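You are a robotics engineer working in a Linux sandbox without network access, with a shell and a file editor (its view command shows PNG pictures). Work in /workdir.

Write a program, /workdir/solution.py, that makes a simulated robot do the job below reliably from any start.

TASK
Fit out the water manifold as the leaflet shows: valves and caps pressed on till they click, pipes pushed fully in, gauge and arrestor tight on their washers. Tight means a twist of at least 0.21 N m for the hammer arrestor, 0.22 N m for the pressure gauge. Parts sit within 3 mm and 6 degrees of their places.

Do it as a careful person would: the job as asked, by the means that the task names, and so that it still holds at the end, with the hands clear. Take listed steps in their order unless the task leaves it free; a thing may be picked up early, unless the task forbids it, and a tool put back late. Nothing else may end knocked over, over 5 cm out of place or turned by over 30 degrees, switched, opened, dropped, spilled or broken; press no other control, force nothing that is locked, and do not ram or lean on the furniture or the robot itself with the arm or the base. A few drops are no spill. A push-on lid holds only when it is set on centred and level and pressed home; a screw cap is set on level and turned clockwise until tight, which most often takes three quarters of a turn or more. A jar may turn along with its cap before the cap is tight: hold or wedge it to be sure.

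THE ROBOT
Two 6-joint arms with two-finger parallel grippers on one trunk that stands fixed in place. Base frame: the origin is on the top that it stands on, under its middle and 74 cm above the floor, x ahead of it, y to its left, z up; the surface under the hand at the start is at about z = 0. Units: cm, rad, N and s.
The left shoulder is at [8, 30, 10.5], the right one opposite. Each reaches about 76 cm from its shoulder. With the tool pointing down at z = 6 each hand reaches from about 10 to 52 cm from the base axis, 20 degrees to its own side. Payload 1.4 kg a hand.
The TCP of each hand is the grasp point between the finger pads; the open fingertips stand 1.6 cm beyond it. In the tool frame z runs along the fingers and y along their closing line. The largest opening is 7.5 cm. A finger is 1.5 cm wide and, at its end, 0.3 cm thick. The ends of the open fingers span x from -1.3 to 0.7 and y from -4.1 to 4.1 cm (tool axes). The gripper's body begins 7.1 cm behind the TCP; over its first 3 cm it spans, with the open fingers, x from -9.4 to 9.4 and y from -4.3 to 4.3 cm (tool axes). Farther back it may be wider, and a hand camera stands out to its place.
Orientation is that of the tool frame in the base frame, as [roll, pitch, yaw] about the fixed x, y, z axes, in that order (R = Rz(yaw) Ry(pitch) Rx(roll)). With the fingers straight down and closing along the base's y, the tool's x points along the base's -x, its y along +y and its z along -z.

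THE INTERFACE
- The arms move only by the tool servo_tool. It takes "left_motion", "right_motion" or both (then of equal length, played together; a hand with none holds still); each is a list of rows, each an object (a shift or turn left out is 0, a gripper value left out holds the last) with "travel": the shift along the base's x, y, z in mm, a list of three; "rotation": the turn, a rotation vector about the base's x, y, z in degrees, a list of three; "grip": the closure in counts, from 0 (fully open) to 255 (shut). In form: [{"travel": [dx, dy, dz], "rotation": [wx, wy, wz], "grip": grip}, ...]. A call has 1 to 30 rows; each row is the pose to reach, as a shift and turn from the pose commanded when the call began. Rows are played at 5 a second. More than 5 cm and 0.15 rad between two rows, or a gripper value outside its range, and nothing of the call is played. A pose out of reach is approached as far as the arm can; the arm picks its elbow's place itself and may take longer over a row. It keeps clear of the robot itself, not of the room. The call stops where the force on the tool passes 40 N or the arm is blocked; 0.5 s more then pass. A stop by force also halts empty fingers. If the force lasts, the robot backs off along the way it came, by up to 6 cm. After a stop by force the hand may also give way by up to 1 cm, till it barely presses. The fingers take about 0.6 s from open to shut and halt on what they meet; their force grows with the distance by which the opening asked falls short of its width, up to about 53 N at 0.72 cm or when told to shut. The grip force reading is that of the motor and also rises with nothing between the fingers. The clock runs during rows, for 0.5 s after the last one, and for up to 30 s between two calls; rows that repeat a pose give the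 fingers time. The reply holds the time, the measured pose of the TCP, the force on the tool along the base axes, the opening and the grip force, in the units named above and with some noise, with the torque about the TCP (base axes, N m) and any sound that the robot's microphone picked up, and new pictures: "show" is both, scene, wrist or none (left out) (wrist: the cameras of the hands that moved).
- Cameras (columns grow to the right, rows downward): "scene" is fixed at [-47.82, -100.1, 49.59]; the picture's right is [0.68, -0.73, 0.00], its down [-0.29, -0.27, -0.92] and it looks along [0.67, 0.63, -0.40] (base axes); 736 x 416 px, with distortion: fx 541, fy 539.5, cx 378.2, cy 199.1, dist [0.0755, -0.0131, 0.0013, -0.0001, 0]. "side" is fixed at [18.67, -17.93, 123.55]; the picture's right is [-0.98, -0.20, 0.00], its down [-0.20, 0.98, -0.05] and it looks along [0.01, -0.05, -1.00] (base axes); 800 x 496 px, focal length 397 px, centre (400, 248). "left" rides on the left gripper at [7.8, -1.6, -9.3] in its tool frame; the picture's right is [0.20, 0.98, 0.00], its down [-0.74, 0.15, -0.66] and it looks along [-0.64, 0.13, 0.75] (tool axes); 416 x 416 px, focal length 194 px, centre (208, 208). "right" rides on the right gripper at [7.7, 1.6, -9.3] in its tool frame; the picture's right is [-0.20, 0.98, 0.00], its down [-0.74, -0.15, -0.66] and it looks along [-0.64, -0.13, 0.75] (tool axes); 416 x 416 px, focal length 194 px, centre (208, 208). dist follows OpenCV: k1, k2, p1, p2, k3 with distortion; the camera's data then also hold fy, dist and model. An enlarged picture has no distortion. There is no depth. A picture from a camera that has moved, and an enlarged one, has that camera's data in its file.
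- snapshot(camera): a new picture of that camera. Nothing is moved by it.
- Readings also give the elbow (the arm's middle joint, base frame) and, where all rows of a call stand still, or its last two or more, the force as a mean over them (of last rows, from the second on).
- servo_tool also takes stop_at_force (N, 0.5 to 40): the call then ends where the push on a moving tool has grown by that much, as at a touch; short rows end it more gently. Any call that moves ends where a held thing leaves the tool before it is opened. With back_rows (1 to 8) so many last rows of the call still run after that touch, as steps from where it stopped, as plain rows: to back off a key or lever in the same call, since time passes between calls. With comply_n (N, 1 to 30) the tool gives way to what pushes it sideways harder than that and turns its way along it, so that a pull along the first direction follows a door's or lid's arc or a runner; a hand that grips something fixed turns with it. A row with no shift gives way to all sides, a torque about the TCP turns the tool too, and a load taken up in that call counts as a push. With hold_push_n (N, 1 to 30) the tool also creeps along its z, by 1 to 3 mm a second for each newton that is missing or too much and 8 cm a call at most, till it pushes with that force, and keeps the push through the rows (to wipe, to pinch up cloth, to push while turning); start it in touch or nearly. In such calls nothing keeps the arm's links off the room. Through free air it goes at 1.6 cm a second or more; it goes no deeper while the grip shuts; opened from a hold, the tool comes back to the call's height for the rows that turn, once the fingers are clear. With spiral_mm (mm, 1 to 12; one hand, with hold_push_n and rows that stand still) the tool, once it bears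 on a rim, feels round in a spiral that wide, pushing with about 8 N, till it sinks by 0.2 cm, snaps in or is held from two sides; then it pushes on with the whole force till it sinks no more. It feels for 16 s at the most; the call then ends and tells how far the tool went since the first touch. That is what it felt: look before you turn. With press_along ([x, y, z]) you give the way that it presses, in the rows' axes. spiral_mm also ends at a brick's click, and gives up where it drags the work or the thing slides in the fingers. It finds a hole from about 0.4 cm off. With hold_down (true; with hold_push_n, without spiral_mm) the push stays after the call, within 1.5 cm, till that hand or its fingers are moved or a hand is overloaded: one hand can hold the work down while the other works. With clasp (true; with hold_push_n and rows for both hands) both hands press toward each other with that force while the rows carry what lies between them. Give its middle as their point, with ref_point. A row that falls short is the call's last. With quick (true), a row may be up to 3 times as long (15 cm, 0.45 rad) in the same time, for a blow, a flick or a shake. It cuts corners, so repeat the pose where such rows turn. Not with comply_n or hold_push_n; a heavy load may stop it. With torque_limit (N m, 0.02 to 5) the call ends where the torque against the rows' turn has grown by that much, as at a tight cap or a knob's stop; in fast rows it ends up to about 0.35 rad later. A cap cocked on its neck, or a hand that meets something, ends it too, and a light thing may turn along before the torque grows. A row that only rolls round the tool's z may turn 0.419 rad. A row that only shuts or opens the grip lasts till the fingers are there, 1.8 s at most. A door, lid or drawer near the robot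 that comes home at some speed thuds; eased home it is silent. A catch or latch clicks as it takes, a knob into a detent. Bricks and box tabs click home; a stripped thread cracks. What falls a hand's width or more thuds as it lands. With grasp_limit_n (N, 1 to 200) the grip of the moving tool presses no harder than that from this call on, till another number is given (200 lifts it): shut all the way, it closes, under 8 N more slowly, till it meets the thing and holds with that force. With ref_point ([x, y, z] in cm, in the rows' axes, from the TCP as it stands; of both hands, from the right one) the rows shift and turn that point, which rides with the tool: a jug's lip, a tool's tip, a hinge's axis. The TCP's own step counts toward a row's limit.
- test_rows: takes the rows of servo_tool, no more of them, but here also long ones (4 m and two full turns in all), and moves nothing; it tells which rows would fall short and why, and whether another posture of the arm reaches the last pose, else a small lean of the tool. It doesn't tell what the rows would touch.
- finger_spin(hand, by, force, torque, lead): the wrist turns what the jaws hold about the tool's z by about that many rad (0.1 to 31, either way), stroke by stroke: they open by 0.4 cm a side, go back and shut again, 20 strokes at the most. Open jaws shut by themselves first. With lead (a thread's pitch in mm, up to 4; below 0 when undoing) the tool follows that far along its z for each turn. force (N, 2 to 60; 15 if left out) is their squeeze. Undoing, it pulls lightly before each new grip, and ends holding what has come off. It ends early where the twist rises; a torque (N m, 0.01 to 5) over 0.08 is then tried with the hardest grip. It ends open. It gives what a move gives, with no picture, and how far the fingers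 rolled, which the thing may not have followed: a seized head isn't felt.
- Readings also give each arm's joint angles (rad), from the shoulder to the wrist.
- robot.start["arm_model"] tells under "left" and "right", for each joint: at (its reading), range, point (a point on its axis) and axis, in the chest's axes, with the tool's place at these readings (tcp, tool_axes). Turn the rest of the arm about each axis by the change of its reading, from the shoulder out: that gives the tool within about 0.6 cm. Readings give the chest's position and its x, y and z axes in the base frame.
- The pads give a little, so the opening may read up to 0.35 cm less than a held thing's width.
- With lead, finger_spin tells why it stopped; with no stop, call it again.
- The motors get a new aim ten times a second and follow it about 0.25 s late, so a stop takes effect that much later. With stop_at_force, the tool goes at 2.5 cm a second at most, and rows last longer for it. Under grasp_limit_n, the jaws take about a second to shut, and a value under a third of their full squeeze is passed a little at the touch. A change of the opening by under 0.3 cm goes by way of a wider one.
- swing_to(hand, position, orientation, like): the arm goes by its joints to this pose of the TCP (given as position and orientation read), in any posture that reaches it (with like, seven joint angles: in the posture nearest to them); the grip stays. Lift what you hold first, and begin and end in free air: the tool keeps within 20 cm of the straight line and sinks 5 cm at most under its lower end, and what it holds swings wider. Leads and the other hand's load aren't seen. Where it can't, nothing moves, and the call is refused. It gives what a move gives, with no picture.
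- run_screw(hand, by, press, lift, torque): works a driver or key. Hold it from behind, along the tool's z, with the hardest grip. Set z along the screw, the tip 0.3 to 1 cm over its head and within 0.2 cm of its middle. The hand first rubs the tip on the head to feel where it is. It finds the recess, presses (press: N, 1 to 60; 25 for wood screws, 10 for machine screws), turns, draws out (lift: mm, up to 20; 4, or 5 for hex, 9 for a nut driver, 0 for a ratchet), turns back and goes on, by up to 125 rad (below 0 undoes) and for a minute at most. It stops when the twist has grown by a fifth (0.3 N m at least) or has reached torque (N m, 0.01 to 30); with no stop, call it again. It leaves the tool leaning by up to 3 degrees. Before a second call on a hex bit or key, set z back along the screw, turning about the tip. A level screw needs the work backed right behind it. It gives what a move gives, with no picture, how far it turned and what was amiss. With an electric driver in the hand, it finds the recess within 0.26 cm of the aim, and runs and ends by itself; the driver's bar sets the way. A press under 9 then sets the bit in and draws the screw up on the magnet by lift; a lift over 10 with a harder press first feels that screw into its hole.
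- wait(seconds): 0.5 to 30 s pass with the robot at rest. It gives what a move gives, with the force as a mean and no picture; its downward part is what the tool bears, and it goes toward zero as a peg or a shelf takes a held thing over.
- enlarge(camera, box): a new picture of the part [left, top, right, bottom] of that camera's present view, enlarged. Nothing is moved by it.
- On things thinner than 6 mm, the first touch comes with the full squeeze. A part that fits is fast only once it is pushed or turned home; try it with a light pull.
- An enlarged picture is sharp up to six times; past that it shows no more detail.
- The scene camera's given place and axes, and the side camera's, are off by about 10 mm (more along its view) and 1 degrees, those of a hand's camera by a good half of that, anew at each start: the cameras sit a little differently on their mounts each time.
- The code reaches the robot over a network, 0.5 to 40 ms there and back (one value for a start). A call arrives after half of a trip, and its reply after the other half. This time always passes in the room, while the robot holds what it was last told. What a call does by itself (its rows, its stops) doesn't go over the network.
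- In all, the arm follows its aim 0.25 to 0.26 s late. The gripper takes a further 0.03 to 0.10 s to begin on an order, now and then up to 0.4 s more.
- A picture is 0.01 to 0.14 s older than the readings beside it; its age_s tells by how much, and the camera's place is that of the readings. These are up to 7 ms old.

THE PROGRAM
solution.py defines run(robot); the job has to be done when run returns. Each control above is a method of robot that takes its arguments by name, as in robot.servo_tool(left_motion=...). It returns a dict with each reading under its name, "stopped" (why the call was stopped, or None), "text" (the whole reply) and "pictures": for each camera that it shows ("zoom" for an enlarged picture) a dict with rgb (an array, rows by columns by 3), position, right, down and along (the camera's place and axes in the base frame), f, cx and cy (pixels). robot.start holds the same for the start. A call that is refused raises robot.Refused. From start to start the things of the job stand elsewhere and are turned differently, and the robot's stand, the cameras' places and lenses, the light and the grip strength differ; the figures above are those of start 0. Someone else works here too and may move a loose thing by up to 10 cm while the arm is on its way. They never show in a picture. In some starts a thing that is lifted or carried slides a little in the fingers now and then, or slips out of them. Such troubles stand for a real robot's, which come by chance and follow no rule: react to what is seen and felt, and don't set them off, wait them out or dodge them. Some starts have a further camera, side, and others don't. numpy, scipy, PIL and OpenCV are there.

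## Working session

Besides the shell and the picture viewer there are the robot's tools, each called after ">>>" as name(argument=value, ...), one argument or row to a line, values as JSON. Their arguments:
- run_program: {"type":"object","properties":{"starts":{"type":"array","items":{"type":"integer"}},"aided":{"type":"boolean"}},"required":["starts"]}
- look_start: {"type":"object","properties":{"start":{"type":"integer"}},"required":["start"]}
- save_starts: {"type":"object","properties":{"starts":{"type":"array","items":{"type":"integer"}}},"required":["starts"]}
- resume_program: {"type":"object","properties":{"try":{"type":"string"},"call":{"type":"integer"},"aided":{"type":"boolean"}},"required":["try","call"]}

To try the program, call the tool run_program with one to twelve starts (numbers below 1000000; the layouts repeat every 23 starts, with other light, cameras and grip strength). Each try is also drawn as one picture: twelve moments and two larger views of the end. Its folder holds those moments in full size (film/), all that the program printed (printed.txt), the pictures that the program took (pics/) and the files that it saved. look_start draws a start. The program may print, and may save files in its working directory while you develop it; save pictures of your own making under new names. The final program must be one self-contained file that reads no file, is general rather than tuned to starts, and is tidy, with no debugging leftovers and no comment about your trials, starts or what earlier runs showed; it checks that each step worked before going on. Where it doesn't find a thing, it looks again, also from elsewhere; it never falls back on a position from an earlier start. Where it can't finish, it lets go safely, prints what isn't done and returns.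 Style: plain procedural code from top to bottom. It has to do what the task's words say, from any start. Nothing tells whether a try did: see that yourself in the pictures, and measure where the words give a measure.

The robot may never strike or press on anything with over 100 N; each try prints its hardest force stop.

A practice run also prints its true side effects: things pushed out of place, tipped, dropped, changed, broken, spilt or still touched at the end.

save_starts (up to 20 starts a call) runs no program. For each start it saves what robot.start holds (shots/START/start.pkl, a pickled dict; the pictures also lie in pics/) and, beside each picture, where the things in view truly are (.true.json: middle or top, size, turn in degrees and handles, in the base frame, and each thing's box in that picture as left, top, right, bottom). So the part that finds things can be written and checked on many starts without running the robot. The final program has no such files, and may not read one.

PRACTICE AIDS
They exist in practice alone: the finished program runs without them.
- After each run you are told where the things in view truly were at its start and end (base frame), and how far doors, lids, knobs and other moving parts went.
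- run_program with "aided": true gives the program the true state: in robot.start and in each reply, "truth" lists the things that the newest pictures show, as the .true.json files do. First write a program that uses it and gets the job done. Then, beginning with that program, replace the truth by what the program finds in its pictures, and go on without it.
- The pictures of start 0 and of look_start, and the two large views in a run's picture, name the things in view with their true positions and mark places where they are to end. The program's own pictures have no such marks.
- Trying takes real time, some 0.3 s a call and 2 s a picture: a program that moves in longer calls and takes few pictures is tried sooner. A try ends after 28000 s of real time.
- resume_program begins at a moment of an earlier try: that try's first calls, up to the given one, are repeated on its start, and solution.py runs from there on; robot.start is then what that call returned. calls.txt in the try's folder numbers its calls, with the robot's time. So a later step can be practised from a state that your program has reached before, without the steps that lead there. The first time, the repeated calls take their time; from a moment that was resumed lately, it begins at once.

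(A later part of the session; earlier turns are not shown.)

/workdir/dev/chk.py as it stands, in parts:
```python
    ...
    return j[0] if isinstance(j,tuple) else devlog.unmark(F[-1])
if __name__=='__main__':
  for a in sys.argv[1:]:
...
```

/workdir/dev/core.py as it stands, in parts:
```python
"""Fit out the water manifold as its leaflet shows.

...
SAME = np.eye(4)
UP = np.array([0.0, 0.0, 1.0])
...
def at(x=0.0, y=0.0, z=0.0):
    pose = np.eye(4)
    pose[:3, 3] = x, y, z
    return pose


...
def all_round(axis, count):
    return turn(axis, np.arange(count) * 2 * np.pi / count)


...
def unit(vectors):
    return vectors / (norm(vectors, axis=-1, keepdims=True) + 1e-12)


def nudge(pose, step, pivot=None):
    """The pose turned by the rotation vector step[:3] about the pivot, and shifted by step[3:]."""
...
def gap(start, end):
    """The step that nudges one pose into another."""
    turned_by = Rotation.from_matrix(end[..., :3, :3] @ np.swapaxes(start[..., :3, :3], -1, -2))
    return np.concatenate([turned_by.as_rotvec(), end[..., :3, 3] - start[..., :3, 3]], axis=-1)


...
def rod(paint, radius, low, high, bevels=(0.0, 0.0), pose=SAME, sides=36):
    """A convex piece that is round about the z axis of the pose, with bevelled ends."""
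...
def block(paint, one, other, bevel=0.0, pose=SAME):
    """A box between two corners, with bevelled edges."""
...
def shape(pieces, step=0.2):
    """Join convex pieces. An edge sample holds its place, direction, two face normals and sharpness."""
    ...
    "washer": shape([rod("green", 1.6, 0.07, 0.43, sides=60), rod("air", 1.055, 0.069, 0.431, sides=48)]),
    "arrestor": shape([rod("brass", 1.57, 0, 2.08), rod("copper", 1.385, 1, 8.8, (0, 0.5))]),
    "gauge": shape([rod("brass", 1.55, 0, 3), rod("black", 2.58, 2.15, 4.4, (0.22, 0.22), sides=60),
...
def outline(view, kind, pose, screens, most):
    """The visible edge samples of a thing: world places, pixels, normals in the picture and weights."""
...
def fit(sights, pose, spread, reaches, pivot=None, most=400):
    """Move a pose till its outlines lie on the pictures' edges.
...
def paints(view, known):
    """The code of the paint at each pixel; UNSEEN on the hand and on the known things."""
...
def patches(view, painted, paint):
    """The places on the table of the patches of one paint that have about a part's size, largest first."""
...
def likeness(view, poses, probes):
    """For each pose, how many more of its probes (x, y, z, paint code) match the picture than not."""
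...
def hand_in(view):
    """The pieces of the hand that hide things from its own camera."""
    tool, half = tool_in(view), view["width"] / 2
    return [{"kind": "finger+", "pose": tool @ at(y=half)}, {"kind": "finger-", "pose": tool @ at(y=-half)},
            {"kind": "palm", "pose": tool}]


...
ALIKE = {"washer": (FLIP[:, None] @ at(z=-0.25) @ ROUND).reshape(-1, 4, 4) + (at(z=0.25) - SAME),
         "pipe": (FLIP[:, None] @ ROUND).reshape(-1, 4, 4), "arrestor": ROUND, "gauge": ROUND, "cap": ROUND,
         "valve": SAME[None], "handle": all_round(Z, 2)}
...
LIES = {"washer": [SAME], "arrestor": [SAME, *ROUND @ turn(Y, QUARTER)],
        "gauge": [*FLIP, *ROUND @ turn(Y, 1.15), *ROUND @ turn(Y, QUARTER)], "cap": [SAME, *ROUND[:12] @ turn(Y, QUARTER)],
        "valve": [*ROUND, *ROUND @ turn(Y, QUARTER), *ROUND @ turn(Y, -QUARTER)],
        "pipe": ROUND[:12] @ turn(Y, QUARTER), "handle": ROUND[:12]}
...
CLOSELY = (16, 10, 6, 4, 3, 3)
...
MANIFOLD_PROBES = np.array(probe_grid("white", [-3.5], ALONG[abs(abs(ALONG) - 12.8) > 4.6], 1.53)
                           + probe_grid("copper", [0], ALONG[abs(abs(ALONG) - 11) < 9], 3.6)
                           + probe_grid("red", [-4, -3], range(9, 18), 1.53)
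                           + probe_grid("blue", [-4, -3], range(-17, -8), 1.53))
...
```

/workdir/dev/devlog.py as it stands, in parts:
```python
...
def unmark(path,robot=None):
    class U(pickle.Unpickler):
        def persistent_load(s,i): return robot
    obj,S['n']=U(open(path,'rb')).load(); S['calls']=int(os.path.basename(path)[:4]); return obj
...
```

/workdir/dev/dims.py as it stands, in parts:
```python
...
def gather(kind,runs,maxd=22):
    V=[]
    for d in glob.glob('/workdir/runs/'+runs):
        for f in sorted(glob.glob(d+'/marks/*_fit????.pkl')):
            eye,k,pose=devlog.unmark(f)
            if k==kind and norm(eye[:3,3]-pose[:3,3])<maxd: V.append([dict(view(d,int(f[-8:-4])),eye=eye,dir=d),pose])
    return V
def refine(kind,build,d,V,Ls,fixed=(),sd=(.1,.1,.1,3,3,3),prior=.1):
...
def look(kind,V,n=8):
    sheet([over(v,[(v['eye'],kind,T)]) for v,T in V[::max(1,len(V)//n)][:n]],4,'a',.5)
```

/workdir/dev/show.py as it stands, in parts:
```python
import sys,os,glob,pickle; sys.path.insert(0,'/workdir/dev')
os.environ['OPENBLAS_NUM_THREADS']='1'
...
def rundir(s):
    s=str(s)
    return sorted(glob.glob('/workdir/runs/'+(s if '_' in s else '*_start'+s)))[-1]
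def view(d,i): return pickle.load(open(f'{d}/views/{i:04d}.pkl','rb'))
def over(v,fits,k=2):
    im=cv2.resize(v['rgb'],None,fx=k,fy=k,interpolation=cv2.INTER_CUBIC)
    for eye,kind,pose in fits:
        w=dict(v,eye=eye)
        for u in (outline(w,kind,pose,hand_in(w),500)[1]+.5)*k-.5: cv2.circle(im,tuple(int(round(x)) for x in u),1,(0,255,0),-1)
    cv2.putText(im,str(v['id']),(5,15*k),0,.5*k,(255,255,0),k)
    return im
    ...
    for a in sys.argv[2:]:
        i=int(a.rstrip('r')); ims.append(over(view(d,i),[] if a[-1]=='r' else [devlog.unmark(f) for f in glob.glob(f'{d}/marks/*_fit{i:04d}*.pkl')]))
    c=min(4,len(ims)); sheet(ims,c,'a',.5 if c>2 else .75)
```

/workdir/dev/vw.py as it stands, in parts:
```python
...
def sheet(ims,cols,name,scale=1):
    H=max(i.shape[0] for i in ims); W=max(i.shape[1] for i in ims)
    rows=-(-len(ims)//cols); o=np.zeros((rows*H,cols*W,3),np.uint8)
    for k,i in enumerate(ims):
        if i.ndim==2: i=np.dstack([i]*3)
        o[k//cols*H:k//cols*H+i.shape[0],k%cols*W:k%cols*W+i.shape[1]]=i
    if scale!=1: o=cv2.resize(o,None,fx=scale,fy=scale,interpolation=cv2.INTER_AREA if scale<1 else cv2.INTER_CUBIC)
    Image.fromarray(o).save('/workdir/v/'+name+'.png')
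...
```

```bash
cd /workdir && python dev/show.py 0 22 23 26 27 && cp v/a.png v/b.png; dev/lg 3 308 330 "guess|follow|calib|travel|fix"; dev/lg 4 208 232 "guess|follow|calib|travel|fix"; dev/lg 4 322 374 "guess|follow|calib|travel|fix|check_hold" | cut -c1-100; dev/lg 7 272 332 "guess|follow|calib|travel|fix" | cut -c1-110
```

```text
 308 342.9 IN PLACE handle 154 0.262 0.873 [-0.03 0.54 -1.32 0.04 -0.01 -0.04]
 308 342.9 STEP 16 handle blue -3.9
 308 342.9 plan handle 1950 72 [(11.077), (10.951), (16.950), (22.951)] left [3.54 0.95 0.02 0.45] [-1.33 0.53 1.63 0.24 0.25 0.19 -1.28 -0.08 2.44 0.04 0.22 0.17 1.38 0.
 313 358.4 check_place handle 156 0.662 0.916 [0.19 0.15 -0.03 -0.04 0.37 -0.63] [-13.89 9.94 0.15]
 316 362.1 check_place handle 157 0.423 0.793 [-0.28 -0.34 0.74 0.17 0.03 -0.02] [-13.72 9.97 0.14]
 316 362.1 close_in [-0.14 0.1 -0.07] [-0.9 -0.5 1.]
 317 363.5 shut 1.54
 319 365.2 check_hold handle 158 0.41 0.482 [-0.73 14.47 -0.57 0.2 0.07 0.43] [1.01 0.08 2.11] 1.54
 321 369.1 check_hold handle 159 0.431 0.431 [0.64 0.58 -1.22 0.05 -0.04 -0.04] [1.06 0.04 2.07] 1.54
 327 377.1 check_place handle 160 0.48 0.881 [-0.06 0.28 -1.38 0.15 0.63 -0.02] [-15.85 27.63 -0.02]
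 327 377.1 STEP 16 handle blue -3.9
 327 377.1 plan handle 1709 82 [(7.509), (6.998), (12.850), (18.853)] left [0.19 0.19 0.17 0.45] [-1.14 0.4 1.78 0.97 0.19 -1.15 -0.47 0.36 1.85 0.92 0.2 -1.29 0.92 0.74 
 208 175.9 IN PLACE valve 143 0.49 0.424 [0.01 -0.34 0.15 0.01 0. 0.08]
 208 175.9 STEP 8 valve -3.9
 208 175.9 plan valve 4016 6 [(inf), (8.237), (14.110), (20.111)] right [0.96 1.09 0.17 0.02] [-0.6 0.79 1.12 0.46 0.02 0.11 0.83 0.38 1.7 0.95 -0.77 -1.49 0.92 0.39 1.68
 208 175.9 plan valve 4019 4 [(inf), (7.442), (13.325), (19.326)] right [0.58 0.68 0.17 0.02] [-1.04 0.89 0.89 0.76 -0.16 -0.16 0.91 0.38 1.69 0.92 -0.59 -1.41 0.92 0.39 
 208 175.9 plan valve 4066 10 [(inf), (6.370), (12.293), (18.294)] right [0.07 0.14 0.15 0.02] [-0.7 -0.1 2.21 0.97 -0.08 0.04 -1.45 0.29 1.78 1.01 -0.06 -1.43 -1.71 0.27
 218 188.0 check_place valve 151 0.578 0.585 [-0.11 0.34 -0.14 -0.26 -0.04 -0.05] [-7.48 -11.42 0.05]
 221 192.4 check_place valve 152 0.54 0.738 [-0.13 0.14 -0.11 -0.04 -0.11 -0.03] [-7.52 -11.53 0.02]
 221 192.4 close_in [0.09 -0. -0.19] [0.6 0.9 1.4]
 222 193.8 shut 2.72
 224 195.5 check_hold valve 153 0.578 0.578 [-0.09 -0.16 0.1 -0.03 0. 0.01] [-0.12 -0.01 5.] 2.72
 226 200.0 check_hold valve 154 0.588 0.588 [0.13 0.2 -0.13 0.03 -0.01 -0.03] [-0.09 -0.01 4.98] 2.68
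 232 207.9 check_place valve 155 0.538 0.658 [-0.13 -0.1 0.17 0.15 0.27 0.08] [-21.85 -32.73 0.08]
 232 207.9 STEP 8 valve -3.9
 232 207.9 plan valve 137 2 [(0.183)] right [0.17 0.02] [-1.71 0.26 1.85 0.95 -0.06 1.45 -0.18 0.01 1.93 1.14 -0.07 -0.16]
 324 313.0 check_place pipe 197 0.567 0.941 [0.08 0.34 0.18 -0.13 0.05 -0.02] [-10.91 25.11 1.08]
 324 313.0 close_in [-0.08 -0.02 -0.21] [-0.4 -0.4 2.3]
 326 315.9 touch [0.27 -0.23 -0.02] [-0.6 0.5 1.7]
 327 317.2 shut 1.44
 332 323.3 SIGHT pipe [2.04 -0.17 2.8] [-0.06 -0.34 -0.17] drift [0.01 0.05 0.] [3.8 -2.2 1.7]
 336 327.6 SIGHT pipe [0.04 0.07 2.31] [0.56 1.71 -0.52] drift [0.08 0.02 -0.02] [-5.6 -0.2 -1.3]
 340 331.9 SIGHT pipe [-0.08 0.03 2.3] [0.58 2.1 -0.36] drift [0.09 0.02 0.01] [-4.7 0.2 -2.2]
 344 336.0 SIGHT pipe [0.15 -0. 2.16] [0.15 1.56 -0.43] drift [0.05 0. -0.01] [-4.1 0.7 0.7]
 348 340.1 SIGHT pipe [0.17 0. 2.23] [0.04 1.17 -0.2] drift [0.07 0.02 -0.01] [-4.3 -1.3 -1.1]
 352 344.4 SIGHT pipe [-0.15 0.03 2.32] [0.46 1.38 -0.24] drift [0.07 0.01 0.01] [-5.3 -0.8 -2.5]
 356 348.5 SIGHT pipe [0.21 -0.01 2.31] [0.35 0.75 -0.24] drift [0.09 -0. -0.01] [-4.9 -0.2 -1.4]
 360 352.8 SIGHT pipe [-0.36 -0.01 2.33] [0.37 2.25 -0.04] drift [0.11 0.02 0.01] [-5. -1.8 -2.6]
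 364 356.9 SIGHT pipe [0.17 -0.02 2.24] [0.15 1.59 -0.58] drift [0.06 0.02 -0.03] [-5.8 0.9 -0.2]
 373 371.1 check_place pipe 218 0.414 0.983 [-0.01 -0.04 -1.27 0.17 -0.19 0.03] [-12.83 26.81 0.81]
 373 371.1 STEP 12 pipe blue -3.9
 373 371.1 plan pipe 178 27 [(6.673)] right [0.22 4.36] [1.24 0.12 2.08 0.88 -0.25 -1.59 -0.26 -0.39
 373 371.1 plan pipe 123 26 [(6.648)] right [0.19 4.36] [0.94 0.92 0.87 1.22 0.1 1.28 -0.26 -0.39 2.
 273 312.2 check_place handle 138 0.456 0.954 [-0.08 0.26 0.31 -0.2 -0.23 -0.17] [14.86 42.43 -0.16]
 276 316.3 check_place handle 139 0.48 0.9 [0.33 0.32 0.64 0.07 -0.12 -0.04] [14.93 42.3 -0.2]
 276 316.3 close_in [0.15 0.02 0.03] [4. 7.1 2.3]
 277 317.7 shut 3.92
 279 319.5 check_hold handle 140 0.448 0.448 [0.52 -0.73 0.29 -0.05 -0.03 0.08] [0.31 -0.01 1.76] 3.92
 281 324.2 check_hold handle 141 0.496 0.496 [0.67 0.56 1. -0.07 0. 0.1] [0.24 -0.01 1.86] 3.92
 282 324.2 SIGHT handle [-0.07 0.04 3.49] [-0.39 0.74 -1.01] drift [0.01 -0.01 -0.04] [2.2 1.2 1.8]
 285 328.5 check_hold handle 143 0.384 0.432 [0.04 20.14 0.41 0.43 -0.02 -0.51] [0.67 -0.02 1.35] 3.92
 286 328.5 SIGHT handle [0.06 -0.41 0.59] [-0.23 19.77 -0.84] drift [0.04 -0.08 -0.02] [1.5 1.2 1.3]
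 289 333.8 check_hold handle 145 0.45 0.45 [-0.1 4.01 -0.01 0.47 -0.02 -0.44] [1.14 -0.05 0.91] 3.92
 290 333.8 SIGHT handle [-0.06 0.21 0.92] [0.53 2.35 -0.01] drift [-0.06 0. -0.08] [0.4 1.3 2.1]
 293 338.0 check_hold handle 147 0.459 0.459 [-0.13 -0.38 0.07 -0.02 0.01 0.01] [1.13 -0.03 0.92] 3.92
 294 338.0 SIGHT handle [-0.11 0.4 0.57] [0.6 -1.27 -0.09] drift [-0.07 -0.1 -0.06] [1.6 1.8 2.7]
 297 342.2 check_hold handle 149 0.462 0.462 [-0.21 1. -0.19 0.01 0. 0.] [1.13 -0.03 0.93] 3.92
 298 342.2 SIGHT handle [0.07 0.29 0.81] [0.44 -0.42 0.15] drift [-0.07 -0.07 -0.07] [0.3 2. 1.6]
 301 346.5 check_hold handle 151 0.459 0.459 [-0.11 -0.44 -0.08 -0.03 0. 0.02] [1.11 -0.03 0.95] 3.92
 302 346.5 SIGHT handle [-0.02 0.22 1.05] [0.65 -2.3 -0.03] drift [-0.09 -0.02 -0.07] [0.7 1.6 2.4]
 305 350.7 check_hold handle 153 0.478 0.478 [-0.03 -0.03 -0.04 0.01 -0. -0.01] [1.12 -0.03 0.94] 3.92
 306 350.7 SIGHT handle [-0.02 -0.04 1.3] [0.72 -1.81 0.05] drift [-0.12 -0.05 -0.22] [-2.4 1.7 4.2]
 309 354.9 check_hold handle 155 0.486 0.486 [-0.22 0.03 -0.26 0.01 0. -0.01] [1.13 -0.03 0.93] 3.92
 310 354.9 SIGHT handle [0.04 -0.36 1.33] [0.42 -1.12 0.25] drift [-0.1 -0.03 -0.33] [-1.2 -0.5 4.5]
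 313 359.1 check_hold handle 157 0.464 0.464 [-0.25 -0.09 -0.28 -0. 0. 0.] [1.13 -0.02 0.93] 3.92
 314 359.1 SIGHT handle [-0.08 0.33 0.77] [0.7 -1.83 0.25] drift [-0.09 -0.04 -0.08] [1.4 0.1 2.9]
 322 377.8 check_place handle 159 0.372 0.846 [-0.13 0. 0.6 0.6 -0.03 -0.15] [-20.32 -30.24 1.05]
 322 377.8 STEP 15 handle red 3.9
 322 377.8 plan handle 42 2 [(6.127)] right [0.88 1.03] [-1.94 0.23 2.22 0.75 -0.54 1.37 0.2 -0.28 2.04 1.02 0
 322 377.8 plan handle 62 17 [(13.906)] right [5.48 2.68] [1.36 0.77 1.17 1.06 -0.48 -1.36 0.23 -0.44 2.19 0.8
 328 382.4 check_place handle 163 0.199 0.514 [0.06 -0.04 -2.37 -0.63 0.04 0.09] [-20.95 -30.2 1.15]
 331 382.4 found red handle [-21.48 -30.09 -0.2] 166
 332 382.4 check_place handle 167 0.128 -0.83 [-0.2 0.03 1.15 -0.56 0.04 -0.14] [-20.88 -30.2 0.91]
 332 382.4 STEP 15 handle red 3.9
 332 382.4 plan handle 62 17 [(13.970)] right [5.55 2.68] [1.36 0.77 1.17 1.06 -0.48 -1.36 0.23 -0.44 2.19 0.8
 332 382.4 plan handle 48 3 [(0.760)] right [0.09 0.67] [-1.54 0.32 1.88 0.93 0.03 0.25 0.01 -0.13 1.93 1.33 0
```

View /workdir/v/b.png

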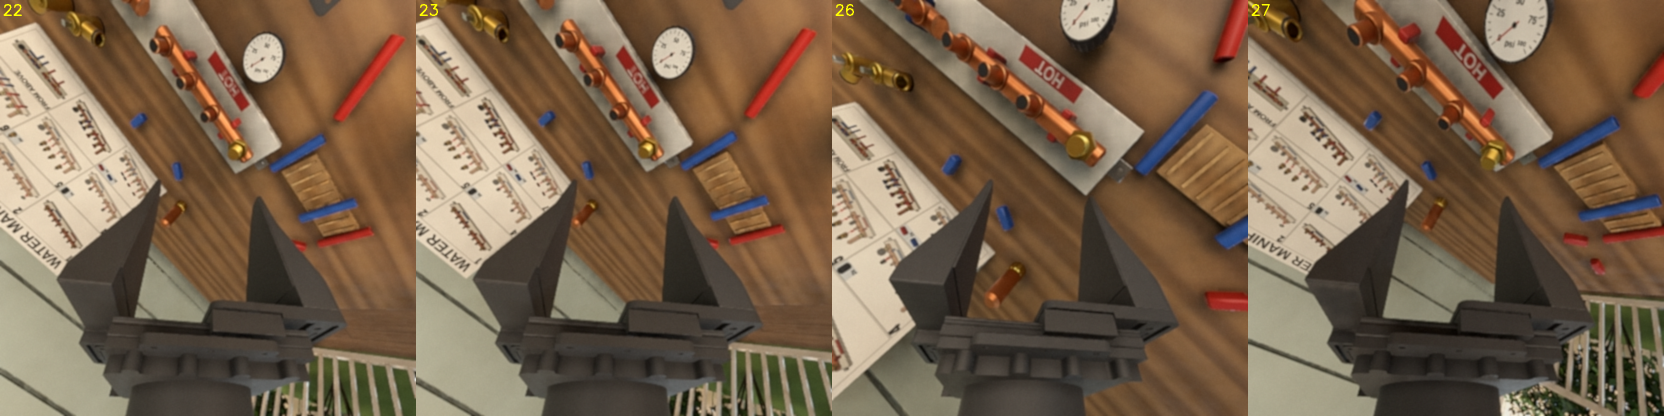

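```bash
cd /workdir && cat > /tmp/t.py <<'E'
import sys; sys.path.insert(0,'/workdir/dev')
from show import *; from vw import PAL
d=rundir(0); ims=[]
for i in (22,26,27,28):
    v=view(d,i); p=paints(v,[]); ims.append(PAL[p]); print(i,v['table'])
    eye=v['eye'][:3,3]
    for label in patches(v,p,'red'):
        poses = np.vstack([at(*eye + far * (label - eye)) @ all_round(Z, 120) @ at(3.5, -12.8, -1.5) for far in np.arange(0.85, 1.16, 0.05)])
        al=likeness(v,poses,MANIFOLD_PROBES); g=poses[al.argmax()]
        if al.max()>0:
            P=outline(v,'manifold',g,hand_in(v),600)[0]
            print('  ',label,al.max(),len(P),gap(SAME,g),fit([(v,'manifold',SAME,hand_in(v))],g,np.repeat([.08,2],3),(20,16,12,8,8,5,3),P.mean(0),300)[1])
d=rundir(7)
for i in (141,143,145,153): ims.append(cv2.resize(over(view(d,i),[devlog.unmark(f) for f in glob.glob(f'{d}/marks/*_fit{i:04d}*.pkl')]),None,fx=.5,fy=.5,interpolation=cv2.INTER_AREA))
sheet(ims,4,'a')
E
python /tmp/t.py
```

```text
22 [0.32 0.42 0.73]
   [-7.72 46.34  1.5 ] 1 600 [  0.     0.    -1.52 -19.69  44.92  -3.37] 0.07586817618385293
   [-4.1  10.24  1.5 ] 24 600 [ 0.    0.    0.16  2.35 -2.71 -3.37] 0.28660773763320857
   [-4.28 16.08  1.5 ] 23 600 [ 0.    0.    0.1   1.99  3.3  -5.06] 0.17190292203431654
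   [-1.66 18.43  1.5 ] 2 600 [ 0.    0.   -0.05  3.01  5.4  -5.06] 0.12887411235885013
26 [0.32 0.42 0.73]
   [-15.5   25.21   1.5 ] 2 154 [  0.     0.     2.78 -15.46  38.37  -2.55] 0.015058055523663785
   [ 1.84 46.06  1.5 ] 4 377 [ -0.    -0.    -1.94 -10.68  50.44  -3.82] 0.06922863513550953
   [-3.92 10.06  1.5 ] 36 600 [ 0.    0.    0.1   0.72 -4.64 -3.82] 0.2813177796681805
   [-4.02 15.92  1.5 ] 28 600 [ 0.    0.    0.05 -0.05  1.86 -3.82] 0.2845515047128805
   [-1.86 17.59  1.5 ] 1 600 [ 0.    0.   -0.05  1.01  4.22 -1.27] 0.12774407085661796
27 [0.32 0.42 0.73]
   [-3.93 10.21  1.5 ] 21 600 [ 0.    0.    0.21  2.7  -1.84 -1.19] 0.1800831265364704
   [-6.79 45.76  1.5 ] 2 600 [  0.     0.    -1.52 -18.19  46.15  -3.58] 0.10231087601364976
   [-4.12 15.96  1.5 ] 21 600 [ 0.    0.    0.1   1.77  3.66 -2.39] 0.17496355806629627
28 [0.33 0.42 0.73]
```

View /workdir/v/a.png

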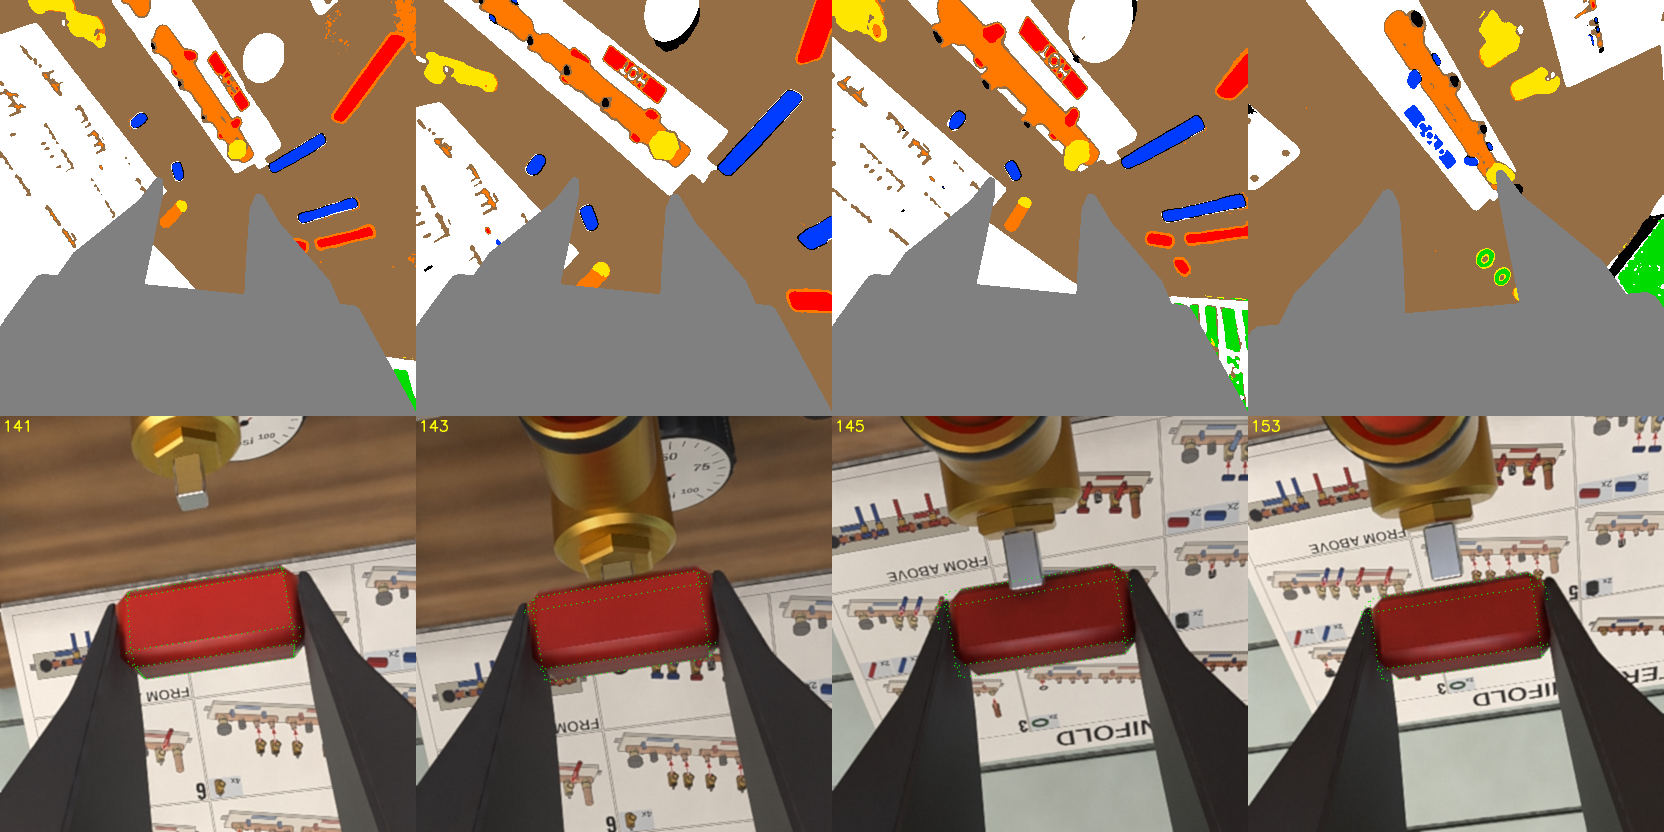

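```bash
cd /workdir && W=300 dev/lg 3 327 430 "guess|follow|calib|travel|fix|close_in|shut|STEP|hold" | cut -c1-250 | awk '$3=="plan" || p!=$3 {print} {p=$3}' | head -14; W=400 dev/lg 20 196 220 "guess|calib|fix|close_in|shut|STEP|hold|check_pl"; dev/lg 4 395 412 "guess|calib|fix|hold|follow"; dev/lg 7 350 366 "guess|calib|fix|hold|follow"
```

```text
 327 377.1 check_place handle 160 0.48 0.881 [-0.06 0.28 -1.38 0.15 0.63 -0.02] [-15.85 27.63 -0.02]
 327 377.1 plan handle 1709 82 [(7.509), (6.998), (12.850), (18.853)] left [0.19 0.19 0.17 0.45] [-1.14 0.4 1.78 0.97 0.19 -1.15 -0.47 0.36 1.85 0.92 0.2 -1.29 0.92 0.74 1.2 1.11 0.01 1.72 -0.36 -0.13 1.91 1.28 0.01 1.23]
 332 385.5 check_place handle 163 0.617 0.945 [-0.37 0.38 -0.19 -0.07 -0.05 0.13] [-15.91 27.59 0.13]
 346 404.2 plan handle 1940 33 [(6.534), (6.483), (12.494), (18.505)] left [0.02 0.02 0.01 0.45] [-0.7 0.43 1.7 0.95 0.04 0.03 -1.37 -0.1 2.33 0.85 0.03 0.15 1.5 0.8 1.08 1.16 -0. -0.06 -0.36 -0.13 1.91 1.28 0.01 1.23]
 352 411.6 check_place handle 171 0.574 0.937 [-0. 0.81 0.12 0.08 0.08 -0.05] [1.79 38.81 -0.04]
 369 433.9 plan handle 1748 72 [(7.011), (6.822), (12.768), (18.770)] left [0.2 0. 0.18 0.45] [-1.36 -0.09 2.32 0.86 0.05 0.17 -0.75 0.35 1.82 0.91 0.03 -0.01 0.98 0.66 1.33 1.06 0.01 1.78 -0.36 -0.13 1.91 1.28 0.01 1.23]
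 374 439.4 check_place handle 179 0.598 0.933 [0.2 0.22 -0.27 -0.12 -0.05 -0.03] [-19.01 41.91 0.07]
 388 458.2 plan handle 1963 49 [(6.977), (6.704), (12.719), (18.733)] left [0.13 0.05 0.08 0.45] [-0.75 0.37 1.8 0.93 0.05 0. -1.22 -0.12 2.35 0.85 0.03 -0.48 1.57 0.74 1.19 1.12 -0. -0.77 -0.36 -0.13 1.91 1.28 0.01 1.23]
 395 463.8 check_place handle 188 0.566 0.945 [-0.05 0.23 0.4 0.12 0.08 -0.1] [-1.03 38.93 -0.06]
 409 482.6 plan handle 1715 62 [(6.975), (6.817), (12.780), (18.784)] left [0.2 0. 0.17 0.45] [-1.21 -0.12 2.35 0.85 0.05 -0.47 -0.69 0.43 1.7 0.95 0.03 0.05 0.92 0.74 1.2 1.11 0.01 1.72 -0.36 -0.13 1.91 1.28 0.01 1.23]
 413 488.1 check_place handle 194 0.62 0.93 [-0.14 0.31 -0.32 -0.14 -0.11 -0.02] [-19.15 42.04 0.08]
 427 506.5 plan handle 1962 47 [(6.962), (6.688), (12.703), (18.717)] left [0.12 0.05 0.08 0.45] [-0.7 0.44 1.69 0.96 0.04 0.05 -1.22 -0.12 2.35 0.85 0.03 -0.48 1.57 0.74 1.19 1.12 -0. -0.77 -0.36 -0.13 1.91 1.28 0.01 1.23]
 196 210.2 IN PLACE valve 117 0.467 0.418 [-0.13 0.19 0.18 0.01 -0.01 -0.1]
 196 210.2 plan pipe 3482 244 [(7.776), (6.780), (12.546), (18.550)] left [0.19 0.13 0.14 0.23] [0.78 0.04 2.2 0.84 0.2 1.24 -1.46 -0.22 2.42 0.77 -0.05 -0.71 1.52 0.44 1.66 0.87 -0.16 -0.82 1.11 0.37 1.44 1.2 0.13 1.12]
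 196 210.2 plan pipe 3458 245 [(6.971), (6.754), (12.453), (18.455)] left [0.02 0.07 0.34 0.23] [0.26 -0.03 2.25 0.91 0.04 0.22 -1.6 0.76 1.16 1.19 0.06 0.71 1.54 -0.37 2.51 0.81 0.09 0.75 1.11 0.37 1.44 1.2 0.13 1.12]
 196 210.2 travel right [-1.2 -0.3 1.87 1.48 0. 0.] [0. 9.96 0.]
 197 218.5 follow 16 miss [11. 5. -5. 5. 4. 9.] way [-1. -1. 1. 1. -1. -1.] lag [6. 8. 9. 11. 10. 8.] [2.5 -2.8 1.3] -0.07
 197 218.5 travel left [0.26 -0.07 2.16 1.04 0.04 0.22] [0. 8.41 1.31]
 198 222.0 follow 13 miss [-2. 6. -2. -5. -3. 1.] way [-1. 1. 1. -1. 1. 1.] lag [6. 10. 7. 13. 10. 10.] [-0.4 -0.3 2.1] 0.07
 203 226.8 follow 5 miss [1. 3. -2. 2. -0. 1.] way [0. 1. 1. -1. 0. 0.] lag [6. 9. 7. 12. 10. 10.] [-1.9 -0.7 2.] 0.05
 206 229.8 touch [-0.06 0.01 0.31] [1.9 1.4 9.3]
 208 232.8 follow 5 miss [2. 2. 5. 1. 0. -0.] way [0. -1. -1. 1. -0. -0.] lag [6. 9. 7. 12. 10. 10.] [-2.2 -2.2 -2.4] 0.03
 209 232.8 travel left [-1.61 0.76 1.04 1.33 0.05 0.7] [2.17 16.81 2.18]
 210 238.6 >> servo_tool left hand out of reach, approached as far as the arm can: row 24 (row 24: the arm would meet the other arm; short by 1.3 cm and 0.035 rad)
 211 240.4 follow 5 miss [3. 21. -5. -6. -4. -1.] way [0. -1. -1. -0. -0. -0.] lag [6. 9. 7. 12. 10. 10.] [1. -5.2 2.5] -0.06
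 211 240.4 travel left [-1.43 0. 2.11 1.02 0.07 -0.17] [0. 6.4 2.18]
 212 244.5 follow 14 miss [-3. -5. -8. 14. -11. -5.] way [-0. -0. 1. -1. 0. -1.] lag [6. 9. 7. 12. 10. 10.] [0. -2.4 1.8] 0.01
 214 246.4 follow 6 miss [-2. 8. -9. 7. -4. -3.] way [0. 1. 1. -1. 0. -0.] lag [6. 9. 8. 12. 10. 10.] [-1.1 1.4 2.4] 0.01
 218 252.3 follow 5 miss [2. 6. -3. 4. 1. 6.] way [0. -1. -1. 1. -0. 0.] lag [6. 9. 8. 12. 10. 10.] [-0.2 -0.9 -1.3] 0.05
 219 252.3 plan pipe 190 2 [(0.489)] left [0.19 0.21] [0.82 0.03 2.21 0.85 0.2 1.28 -0.97 0.1 1.79 1.13 -0.08 -1.]
 219 252.3 plan pipe 190 20 [(1.330)] left [0.08 0.16] [-1.46 -0.22 2.42 0.75 0.04 -0.19 -0.94 0.12 1.76 1.13 -0.08 -0.97]
 219 252.3 travel left [0.82 -0.01 2.12 0.98 0.2 1.28] [2.18 9.63 2.18]
 220 258.3 follow 20 miss [5. -13. 6. 0. 3. 17.] way [1. 1. 1. -1. 1. 1.] lag [6. 9. 8. 12. 10. 10.] [0. 0.3 2.] -0.02
 397 399.7 SIGHT pipe [0.11 -0.01 1.77] [0.06 0.42 -0.09] drift [0.02 0.07 0.] [-2.9 -1.1 -2.3]
 398 401.3 push 2 [0.11 -0.08 0.18] [-0.42 -1.96 0.31] [-3.4 0.5 -1.6]
 399 402.8 push 2 [0.07 -0.04 -0.27] [0.03 -0.4 0.07] [-6.1 0.7 -1.1]
 400 404.3 push 2 [0.07 -0.04 -0.27] [0.03 -0.4 0.07] [-5.79 0.83 -1.47]
 401 405.8 push 4 [0.06 0.01 -0.32] [0.12 -0.3 -0.08] [-8.1 -0.1 -1.3]
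 402 407.3 push 6 [0.07 0.08 -0.37] [0.22 -0.3 -0.07] [-8.1 0. -0.2]
 403 408.8 push 8 [0.1 0.1 -0.45] [0.26 -0.43 -0.18] [-8.7 2. 1.1]
 404 410.3 push 10 [0.12 0.14 -0.52] [0.5 -0.47 0.03] [-10.7 1.7 0.4]
 405 411.8 push 12 [0.1 0.19 -0.57] [0.49 -0.59 0.03] [-13. 0.9 0.1]
 406 413.3 push 14 [0.11 0.21 -0.62] [0.61 -0.82 0.04] [-15.1 1.2 2.2]
 407 415.3 >> servo_tool stopped in row 5 (right hand): the arm was blocked; the commanded pose is now the measured one
 410 416.6 SIGHT pipe [0.19 -0.01 0.01] [0.03 -0.12 0.13] drift [0.01 0.07 0.] [-0.87 -1.28 -0.14]
 352 400.7 SIGHT handle [0.15 0.08 3.62] [0.61 -0.45 -0.27] drift [-0.04 0.06 0.06] [3.3 -0.9 1.3]
 356 404.6 SIGHT handle [-0.02 -0.01 0.83] [-0.18 -0.7 0.15] drift [0.01 0.04 0.02] [3.5 -1. 5.2]
 357 406.4 push 3 [0.16 -0.03 0.06] [-0.34 -0.03 -0.17] [0.4 0.4 2.1]
 358 407.9 push 3 [0.15 -0.02 -0.1] [-0.33 -0.14 -0.16] [0.6 -0.1 5.4]
 359 409.4 push 6 [0.14 -0.04 -0.13] [-0.45 -0.04 -0.05] [1.2 0.4 7.3]
 360 411.0 push 9 [0.13 -0.04 -0.15] [-0.5 -0.04 0.06] [1.4 -0.4 10.5]
 361 412.5 push 12 [0.2 -0.03 -0.16] [-0.5 -0.05 -0.05] [0.8 -0.1 10.9]
 362 414.1 push 15 [0.2 -0.04 -0.18] [-0.5 -0.05 -0.05] [0.8 -0.2 15.3]
 363 415.6 push 18 [0.19 -0.06 -0.2] [-0.5 -0.16 -0.05] [2.1 -0.4 17.1]
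 366 416.9 SIGHT handle [0.05 -0.01 -0.09] [-0.13 -0.29 0.08] drift [-0.02 0.01 0.02] [-1.1 0.2 -0.3]
```

```bash
cd /workdir && dev/lg 4 311 345 "guess|follow|calib|travel|fix|SIGHT|plan|shut" | cut -c1-120; python dev/show.py 4 196 198 201 203; cp v/a.png v/b.png; cat > /tmp/t.py <<'E'
import re,glob,numpy as np
np.set_printoptions(precision=2,suppress=True,linewidth=200)
for f in sorted(glob.glob('/workdir/runs/01[78]*/log.txt')):
    prev=''
    for l in open(f):
        w=l.split()
        if len(w)>3 and w[2]=='check_hold' and not('017' in f and w[3] in('washer','pipe')):
            g=np.array(re.findall(r'\[(.*?)\]',l)[0].split(),float)
            if abs(g[:3]).max()>2 or abs(g[3:]).max()>.22: print(f[14:25],prev,w[3],w[4],w[5],w[6],g)
        if len(w)>3 and w[2] in('shut','travel','push','SIGHT'): prev=w[2]
E
python /tmp/t.py
```

```text
 311 300.6 IN PLACE pipe 190 0.455 0.751 [0. -1.88 0.11 -0.2 0.02 -0.02]
 311 300.6 STEP 12 pipe blue -3.9
 318 306.1 check_place pipe 195 0.399 0.984 [0.15 0.75 -0.07 -0.08 0.1 0.15] [-10.75 25. 0.98]
 321 309.7 check_place pipe 196 0.54 0.946 [0.27 1.3 0.02 -0.03 0.06 0.11] [-10.78 25.05 1.1]
 321 309.7 close_in [-0.32 -0.14 -0.2] [-0.6 -0.8 1.3]
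 324 313.0 check_place pipe 197 0.567 0.941 [0.08 0.34 0.18 -0.13 0.05 -0.02] [-10.91 25.11 1.08]
 324 313.0 close_in [-0.08 -0.02 -0.21] [-0.4 -0.4 2.3]
 326 315.9 touch [0.27 -0.23 -0.02] [-0.6 0.5 1.7]
 329 318.9 check_hold pipe 198 0.631 0.631 [-0.04 -4.18 -0.58 -0.38 0.04 0.05] [-1.06 0.05 1.] 1.44
 331 323.3 check_hold pipe 199 0.548 0.548 [-0.02 -0.15 0.24 0.02 -0.02 -0.06] [-1.04 0.03 0.94] 1.44
 335 327.6 check_hold pipe 201 0.581 0.581 [-0. 0. 0.07 0. -0.01 -0.01] [-1.04 0.02 0.93] 1.44
 339 331.9 check_hold pipe 203 0.571 0.571 [-0. 0.09 0.07 0. -0. 0.] [-1.04 0.02 0.94] 1.44
 343 336.0 check_hold pipe 205 0.608 0.608 [-0. 0.32 0.08 -0.03 -0.01 0.08] [-1.06 0.01 1.02] 1.44
018_start2/ push pipe 108 0.459 0.459 [ 0.12 -2.37  1.08  0.05 -0.06 -0.33]
018_start2/ push pipe 123 0.433 0.433 [-0.07 -1.04  2.81  0.09 -0.08 -0.31]
018_start20 travel pipe 130 0.59 0.59 [ 0.1  -1.27  0.57 -0.25 -0.01  0.23]
018_start20 push pipe 134 0.511 0.511 [-0.28 -0.9  -2.16  0.16  0.14 -0.32]
018_start20 shut pipe 142 0.549 0.549 [-0.09 -1.4  -0.57 -0.25  0.04  0.28]
018_start20 push pipe 147 0.452 0.452 [-0.27 -0.49 -2.3   0.19  0.14 -0.33]
018_start3/ shut pipe 122 0.539 0.539 [ 0.12  1.19  0.59 -0.15 -0.09 -0.24]
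018_start3/ push pipe 127 0.415 0.535 [ 0.31  4.99  1.36  0.1  -0.1   0.43]
018_start3/ push pipe 140 0.47 0.47 [ 0.   -2.48 -0.4   0.1   0.05 -0.41]
018_start3/ shut handle 158 0.41 0.482 [-0.73 14.47 -0.57  0.2   0.07  0.43]
018_start4/ push pipe 188 0.462 0.462 [ 0.51  0.09  2.95  0.24 -0.12 -0.35]
018_start4/ shut pipe 198 0.631 0.631 [-0.04 -4.18 -0.58 -0.38  0.04  0.05]
018_start4/ shut pipe 223 0.524 0.524 [-0.06 -2.11 -0.38 -0.2  -0.02  0.22]
018_start4/ SIGHT pipe 226 0.612 0.612 [-0.08 -2.23 -0.52 -0.23 -0.03  0.24]
018_start7/ shut valve 97 0.53 0.53 [-1.04 -0.29 -2.03  0.05  0.01  0.  ]
018_start7/ shut pipe 110 0.514 0.514 [-0.24 -1.74 -1.36 -0.35  0.08  0.16]
018_start7/ push pipe 115 0.472 0.472 [ 0.34  0.02  2.48  0.26 -0.14 -0.35]
018_start7/ push pipe 129 0.472 0.472 [ 0.03 -2.34 -0.63  0.11  0.06 -0.41]
018_start7/ SIGHT handle 143 0.384 0.432 [ 0.04 20.14  0.41  0.43 -0.02 -0.51]
018_start7/ SIGHT handle 145 0.45 0.45 [-0.1   4.01 -0.01  0.47 -0.02 -0.44]
018_start7/ travel handle 191 0.369 0.422 [-0.28  0.42  0.57  0.25  0.05 -0.26]
```

View /workdir/v/b.png

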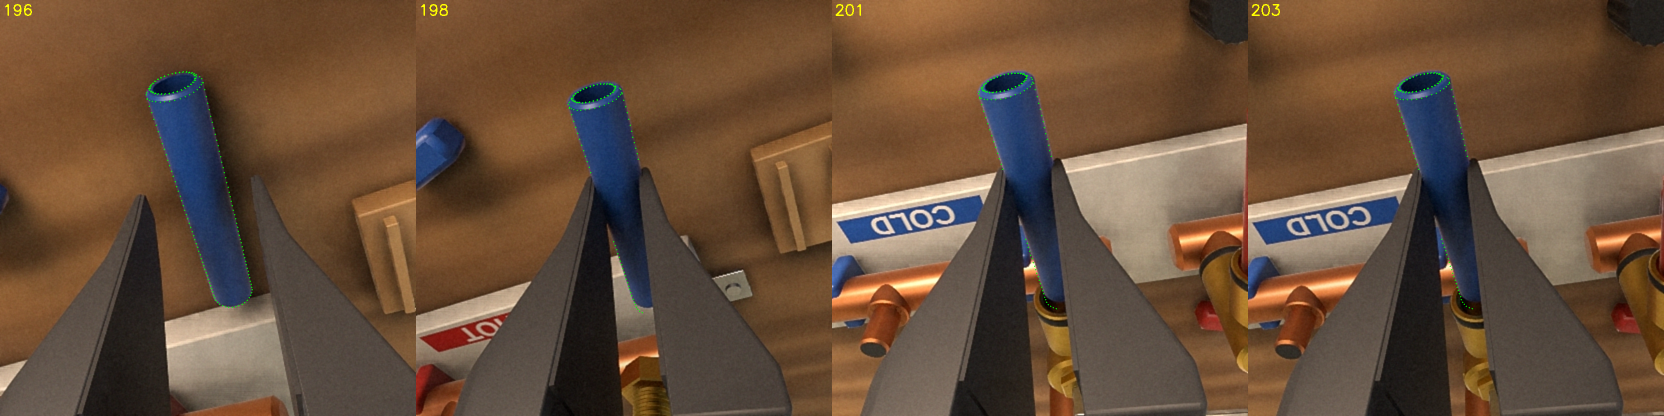

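```bash
cd /workdir && cat > /tmp/t.py <<'E'
import sys; sys.path.insert(0,'/workdir/dev')
from dims import *
def level(kind,T):
    l=max((p for lie in LIES[kind][:1] for p in lie@ALIKE[kind]),key=lambda p:p[2,:3]@T[2,:3])
    up=T[:3,:3]@l[2,:3]
    if kind=='pipe': up=unit(UP-T[:3,2]*T[2,2])
    return nudge(T,np.r_[np.cross(up,UP),0,0,0])
def placed(kind):
    V=[]
    for v,T in gather(kind,'01[78]*',24):
        if ('check_place %s %d '%(kind,v['id'])) in open(v['dir']+'/log.txt').read() and not('017' in v['dir'] and v['id']>274): V.append([v,level(kind,T)])
    return V
if __name__=='__main__':
  V=placed('pipe'); sd=[.002,.002,.3,1,1,.4]
  def rep():
    o={}
    for v in V:
        T,s,_=fit([(v[0],'pipe',SAME,hand_in(v[0]))],v[1],sd,CLOSELY); z=T[2,3]; zt=.8 if z<1.35 else 1.8
        o.setdefault(v[0]['dir'][-10:],[]).append(z-zt); e=v[0]['eye'][:3,3]; T[:3,3]=e+(T[:3,3]-e)*(zt-e[2])/(z-e[2]); v[1]=T
    for k in o: print(k,np.array(o[k]))
  rep()
  B=lambda d: shape([rod("colour",d['r'],-d['h'],d['h'],(d['b'],d['b'])),rod("hole",d['i'],-d['h']-.001,d['h']+.001)])
  refine('pipe',B,dict(r=.78,h=4.53,b=.14,i=.61),V,[5,4,3,3,3],sd=(.001,.001,.1,1,1,.003))
  rep()
E
python /tmp/t.py; cp /tmp/t.py dev/lev.py; grep -h -B1 -A4 "push 1[46]" runs/018*/log.txt | grep "SIGHT pipe" | sed -E 's/ +/ /g' | cut -c1-70;  grep -h "SIGHT pipe" runs/018*/log.txt | awk '{gsub(/\[/," ");print}' | awk '$5>1||$5<-1||$6>1||$6<-1{print $1,$5,$6}' | tr '\n' ';'
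```

```text
018_start7 [ 0.06  0.2   0.23  0.02 -0.01 -0.03]
018_start3 [-0.24 -0.34 -0.36 -0.04 -0.05]
018_start2 [ 0.15 -0.01 -0.01  0.04  0.07 -0.02 -0.02]
018_start4 [ 0.11 -0.07 -0.06  0.18  0.1   0.04  0.01  0.2   0.47]
017_start2 [ 0.08 -0.   -0.01  0.06 -0.02 -0.03 -0.04 -0.03 -0.02 -0.01]
18_start20 [0.05 0.03 0.1  0.09 0.17 0.14 0.21 0.18]
5 score 0.539 {'r': 0.795, 'h': 4.539, 'b': 0.161, 'i': 0.6}
4 score 0.533 {'r': 0.799, 'h': 4.537, 'b': 0.169, 'i': 0.595}
3 score 0.535 {'r': 0.803, 'h': 4.54, 'b': 0.181, 'i': 0.592}
3 score 0.577 {'r': 0.805, 'h': 4.544, 'b': 0.193, 'i': 0.592}
3 score 0.603 {'r': 0.805, 'h': 4.548, 'b': 0.201, 'i': 0.592}
018_start7 [ 0.09  0.11  0.11 -0.03 -0.03 -0.06]
018_start3 [-0.02 -0.14 -0.19 -0.06 -0.07]
018_start2 [ 0.1  -0.02 -0.02  0.01  0.06 -0.04 -0.03]
018_start4 [ 0.07 -0.02 -0.04  0.07  0.03  0.    0.01  0.04  0.04]
017_start2 [ 0.07  0.   -0.01  0.04 -0.03 -0.05 -0.05 -0.05 -0.03 -0.01]
18_start20 [ 0.03 -0.    0.11  0.07  0.08  0.04  0.02 -0.02]
 212 247.3 SIGHT pipe [ 0.53 -0.13 -0.07] [ 0.07 -1.9 -0.84] drift [ 0
 256 301.9 SIGHT pipe [ 0.52 -0.29 0.01] [-0.04 -0.53 -3.05] drift [ 0
 260 306.1 SIGHT pipe [ 0.44 0.33 -0.07] [ 0.39 -1.21 1.68] drift [0.0
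 298 351.5 SIGHT pipe [ 0.44 0.32 -0.06] [ 0.46 -1.19 1.73] drift [0.0
 231 249.5 SIGHT pipe [-0.76 -0.21 -0.36] [-0. 4.79 -1.29] drift [-0.0
 270 298.4 SIGHT pipe [ 0.45 0.02 -0.16] [ 0.27 -2.2 0.12] drift [ 0.0
 307 296.2 SIGHT pipe [ 0.45 -0.31 0.17] [ 0.62 0.31 -2.95] drift [-0.
 410 416.6 SIGHT pipe [ 0.19 -0.01 0.01] [ 0.03 -0.12 0.13] drift [0.0
 219 249.6 SIGHT pipe [ 0.45 -0.32 -0. ] [-0.34 -0.29 -2.38] drift [ 0
 260 300.1 SIGHT pipe [ 0.48 0.03 -0.08] [-0.46 -2.1 0.49] drift [0.08
195 2.21 0.03;239 1.91 -0.22;238 1.84 -0.24;281 1.9 -0.01;214 2.28 0.25;252 2.02 0.06;291 2.38 -0.06;332 2.04 -0.17;389 1.83 -0.2;203 1.83 -0.28;243 1.81 0.05;
```

```bash
cd /workdir && cat > /tmp/t.py <<'E'
import sys; sys.path.insert(0,'/workdir/dev')
from lev import *
sd=[.002,.002,.3,1,1,.4]
def rep(kind,V,lv=(0,)):
    o=[];S=[]
    for v in V:
        T,s,_=fit([(v[0],kind,SAME,hand_in(v[0]))],v[1],sd,CLOSELY); z=T[2,3]; zt=min(lv,key=lambda l:abs(l-z))
        o.append(z-zt); S.append(s); e=v[0]['eye'][:3,3]; T[:3,3]=e+(T[:3,3]-e)*(zt-e[2])/(z-e[2]); v[1]=T
    print(kind,len(o),np.percentile(o,[0,10,50,90,100]),np.percentile(S,[0,10,50]))
def soft(h,b,n=4):
    a=np.linspace(0,np.pi/2,n); o=np.array([(np.cos(u)*np.cos(v),np.sin(u)*np.cos(v),np.sin(v)) for u in a for v in a])
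    p=block('colour',(-h[0],-h[1],0),(h[0],h[1],2*h[2])); p['points']=np.vstack([(np.array(h)-b+b*o)*s for s in itertools.product((-1,1),repeat=3)])+[0,0,h[2]]; return p
V=placed('handle'); V=[v for k,v in enumerate(V) if 'start3' not in v[0]['dir'] or k%5==0]; rep('handle',V)
refine('handle',lambda d: shape([soft((d['x'],d['y'],d['z']),d['b'])],.12),dict(x=2,y=.8,z=.9,b=.4),V,[5,4,3,3],sd=(.001,.001,.1,1,1,.05)); rep('handle',V)
refine('handle',lambda d: shape([block("colour",(-d['x'],-d['y'],0),(d['x'],d['y'],2*d['z']),d['b'])],.12),dict(x=2,y=.8,z=.9,b=.29),V,[5,4,3,3],sd=(.001,.001,.1,1,1,.05)); rep('handle',V); look('handle',V)
for k in ('cap','gauge','arrestor','valve'): rep(k,placed(k))
E
python /tmp/t.py
```

```text
handle 34 [-0.21 -0.14 -0.    0.18  0.94] [0.24 0.41 0.47]
5 score 0.314 {'x': 2.012, 'y': 0.817, 'z': 0.894, 'b': 0.446}
4 score 0.334 {'x': 2.021, 'y': 0.823, 'z': 0.896, 'b': 0.463}
3 score 0.347 {'x': 2.02, 'y': 0.826, 'z': 0.898, 'b': 0.468}
3 score 0.368 {'x': 2.018, 'y': 0.829, 'z': 0.897, 'b': 0.467}
handle 34 [-0.4  -0.13 -0.01  0.14  0.26] [0.21 0.3  0.39]
5 score 0.490 {'x': 1.988, 'y': 0.803, 'z': 0.897, 'b': 0.293}
4 score 0.500 {'x': 1.989, 'y': 0.804, 'z': 0.901, 'b': 0.298}
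3 score 0.507 {'x': 1.989, 'y': 0.806, 'z': 0.904, 'b': 0.301}
3 score 0.510 {'x': 1.988, 'y': 0.806, 'z': 0.904, 'b': 0.3}
handle 34 [-0.2  -0.12 -0.01  0.14  0.23] [0.28 0.39 0.51]
cap 11 [0.05 0.06 0.1  0.14 0.17] [0.41 0.43 0.5 ]
gauge 5 [-0.08 -0.07 -0.06  0.    0.03] [0.55 0.56 0.59]
arrestor 6 [-0.04 -0.04  0.02  0.11  0.12] [0.54 0.55 0.61]
valve 45 [-0.32 -0.1  -0.01  0.09  0.15] [0.44 0.47 0.53]
```

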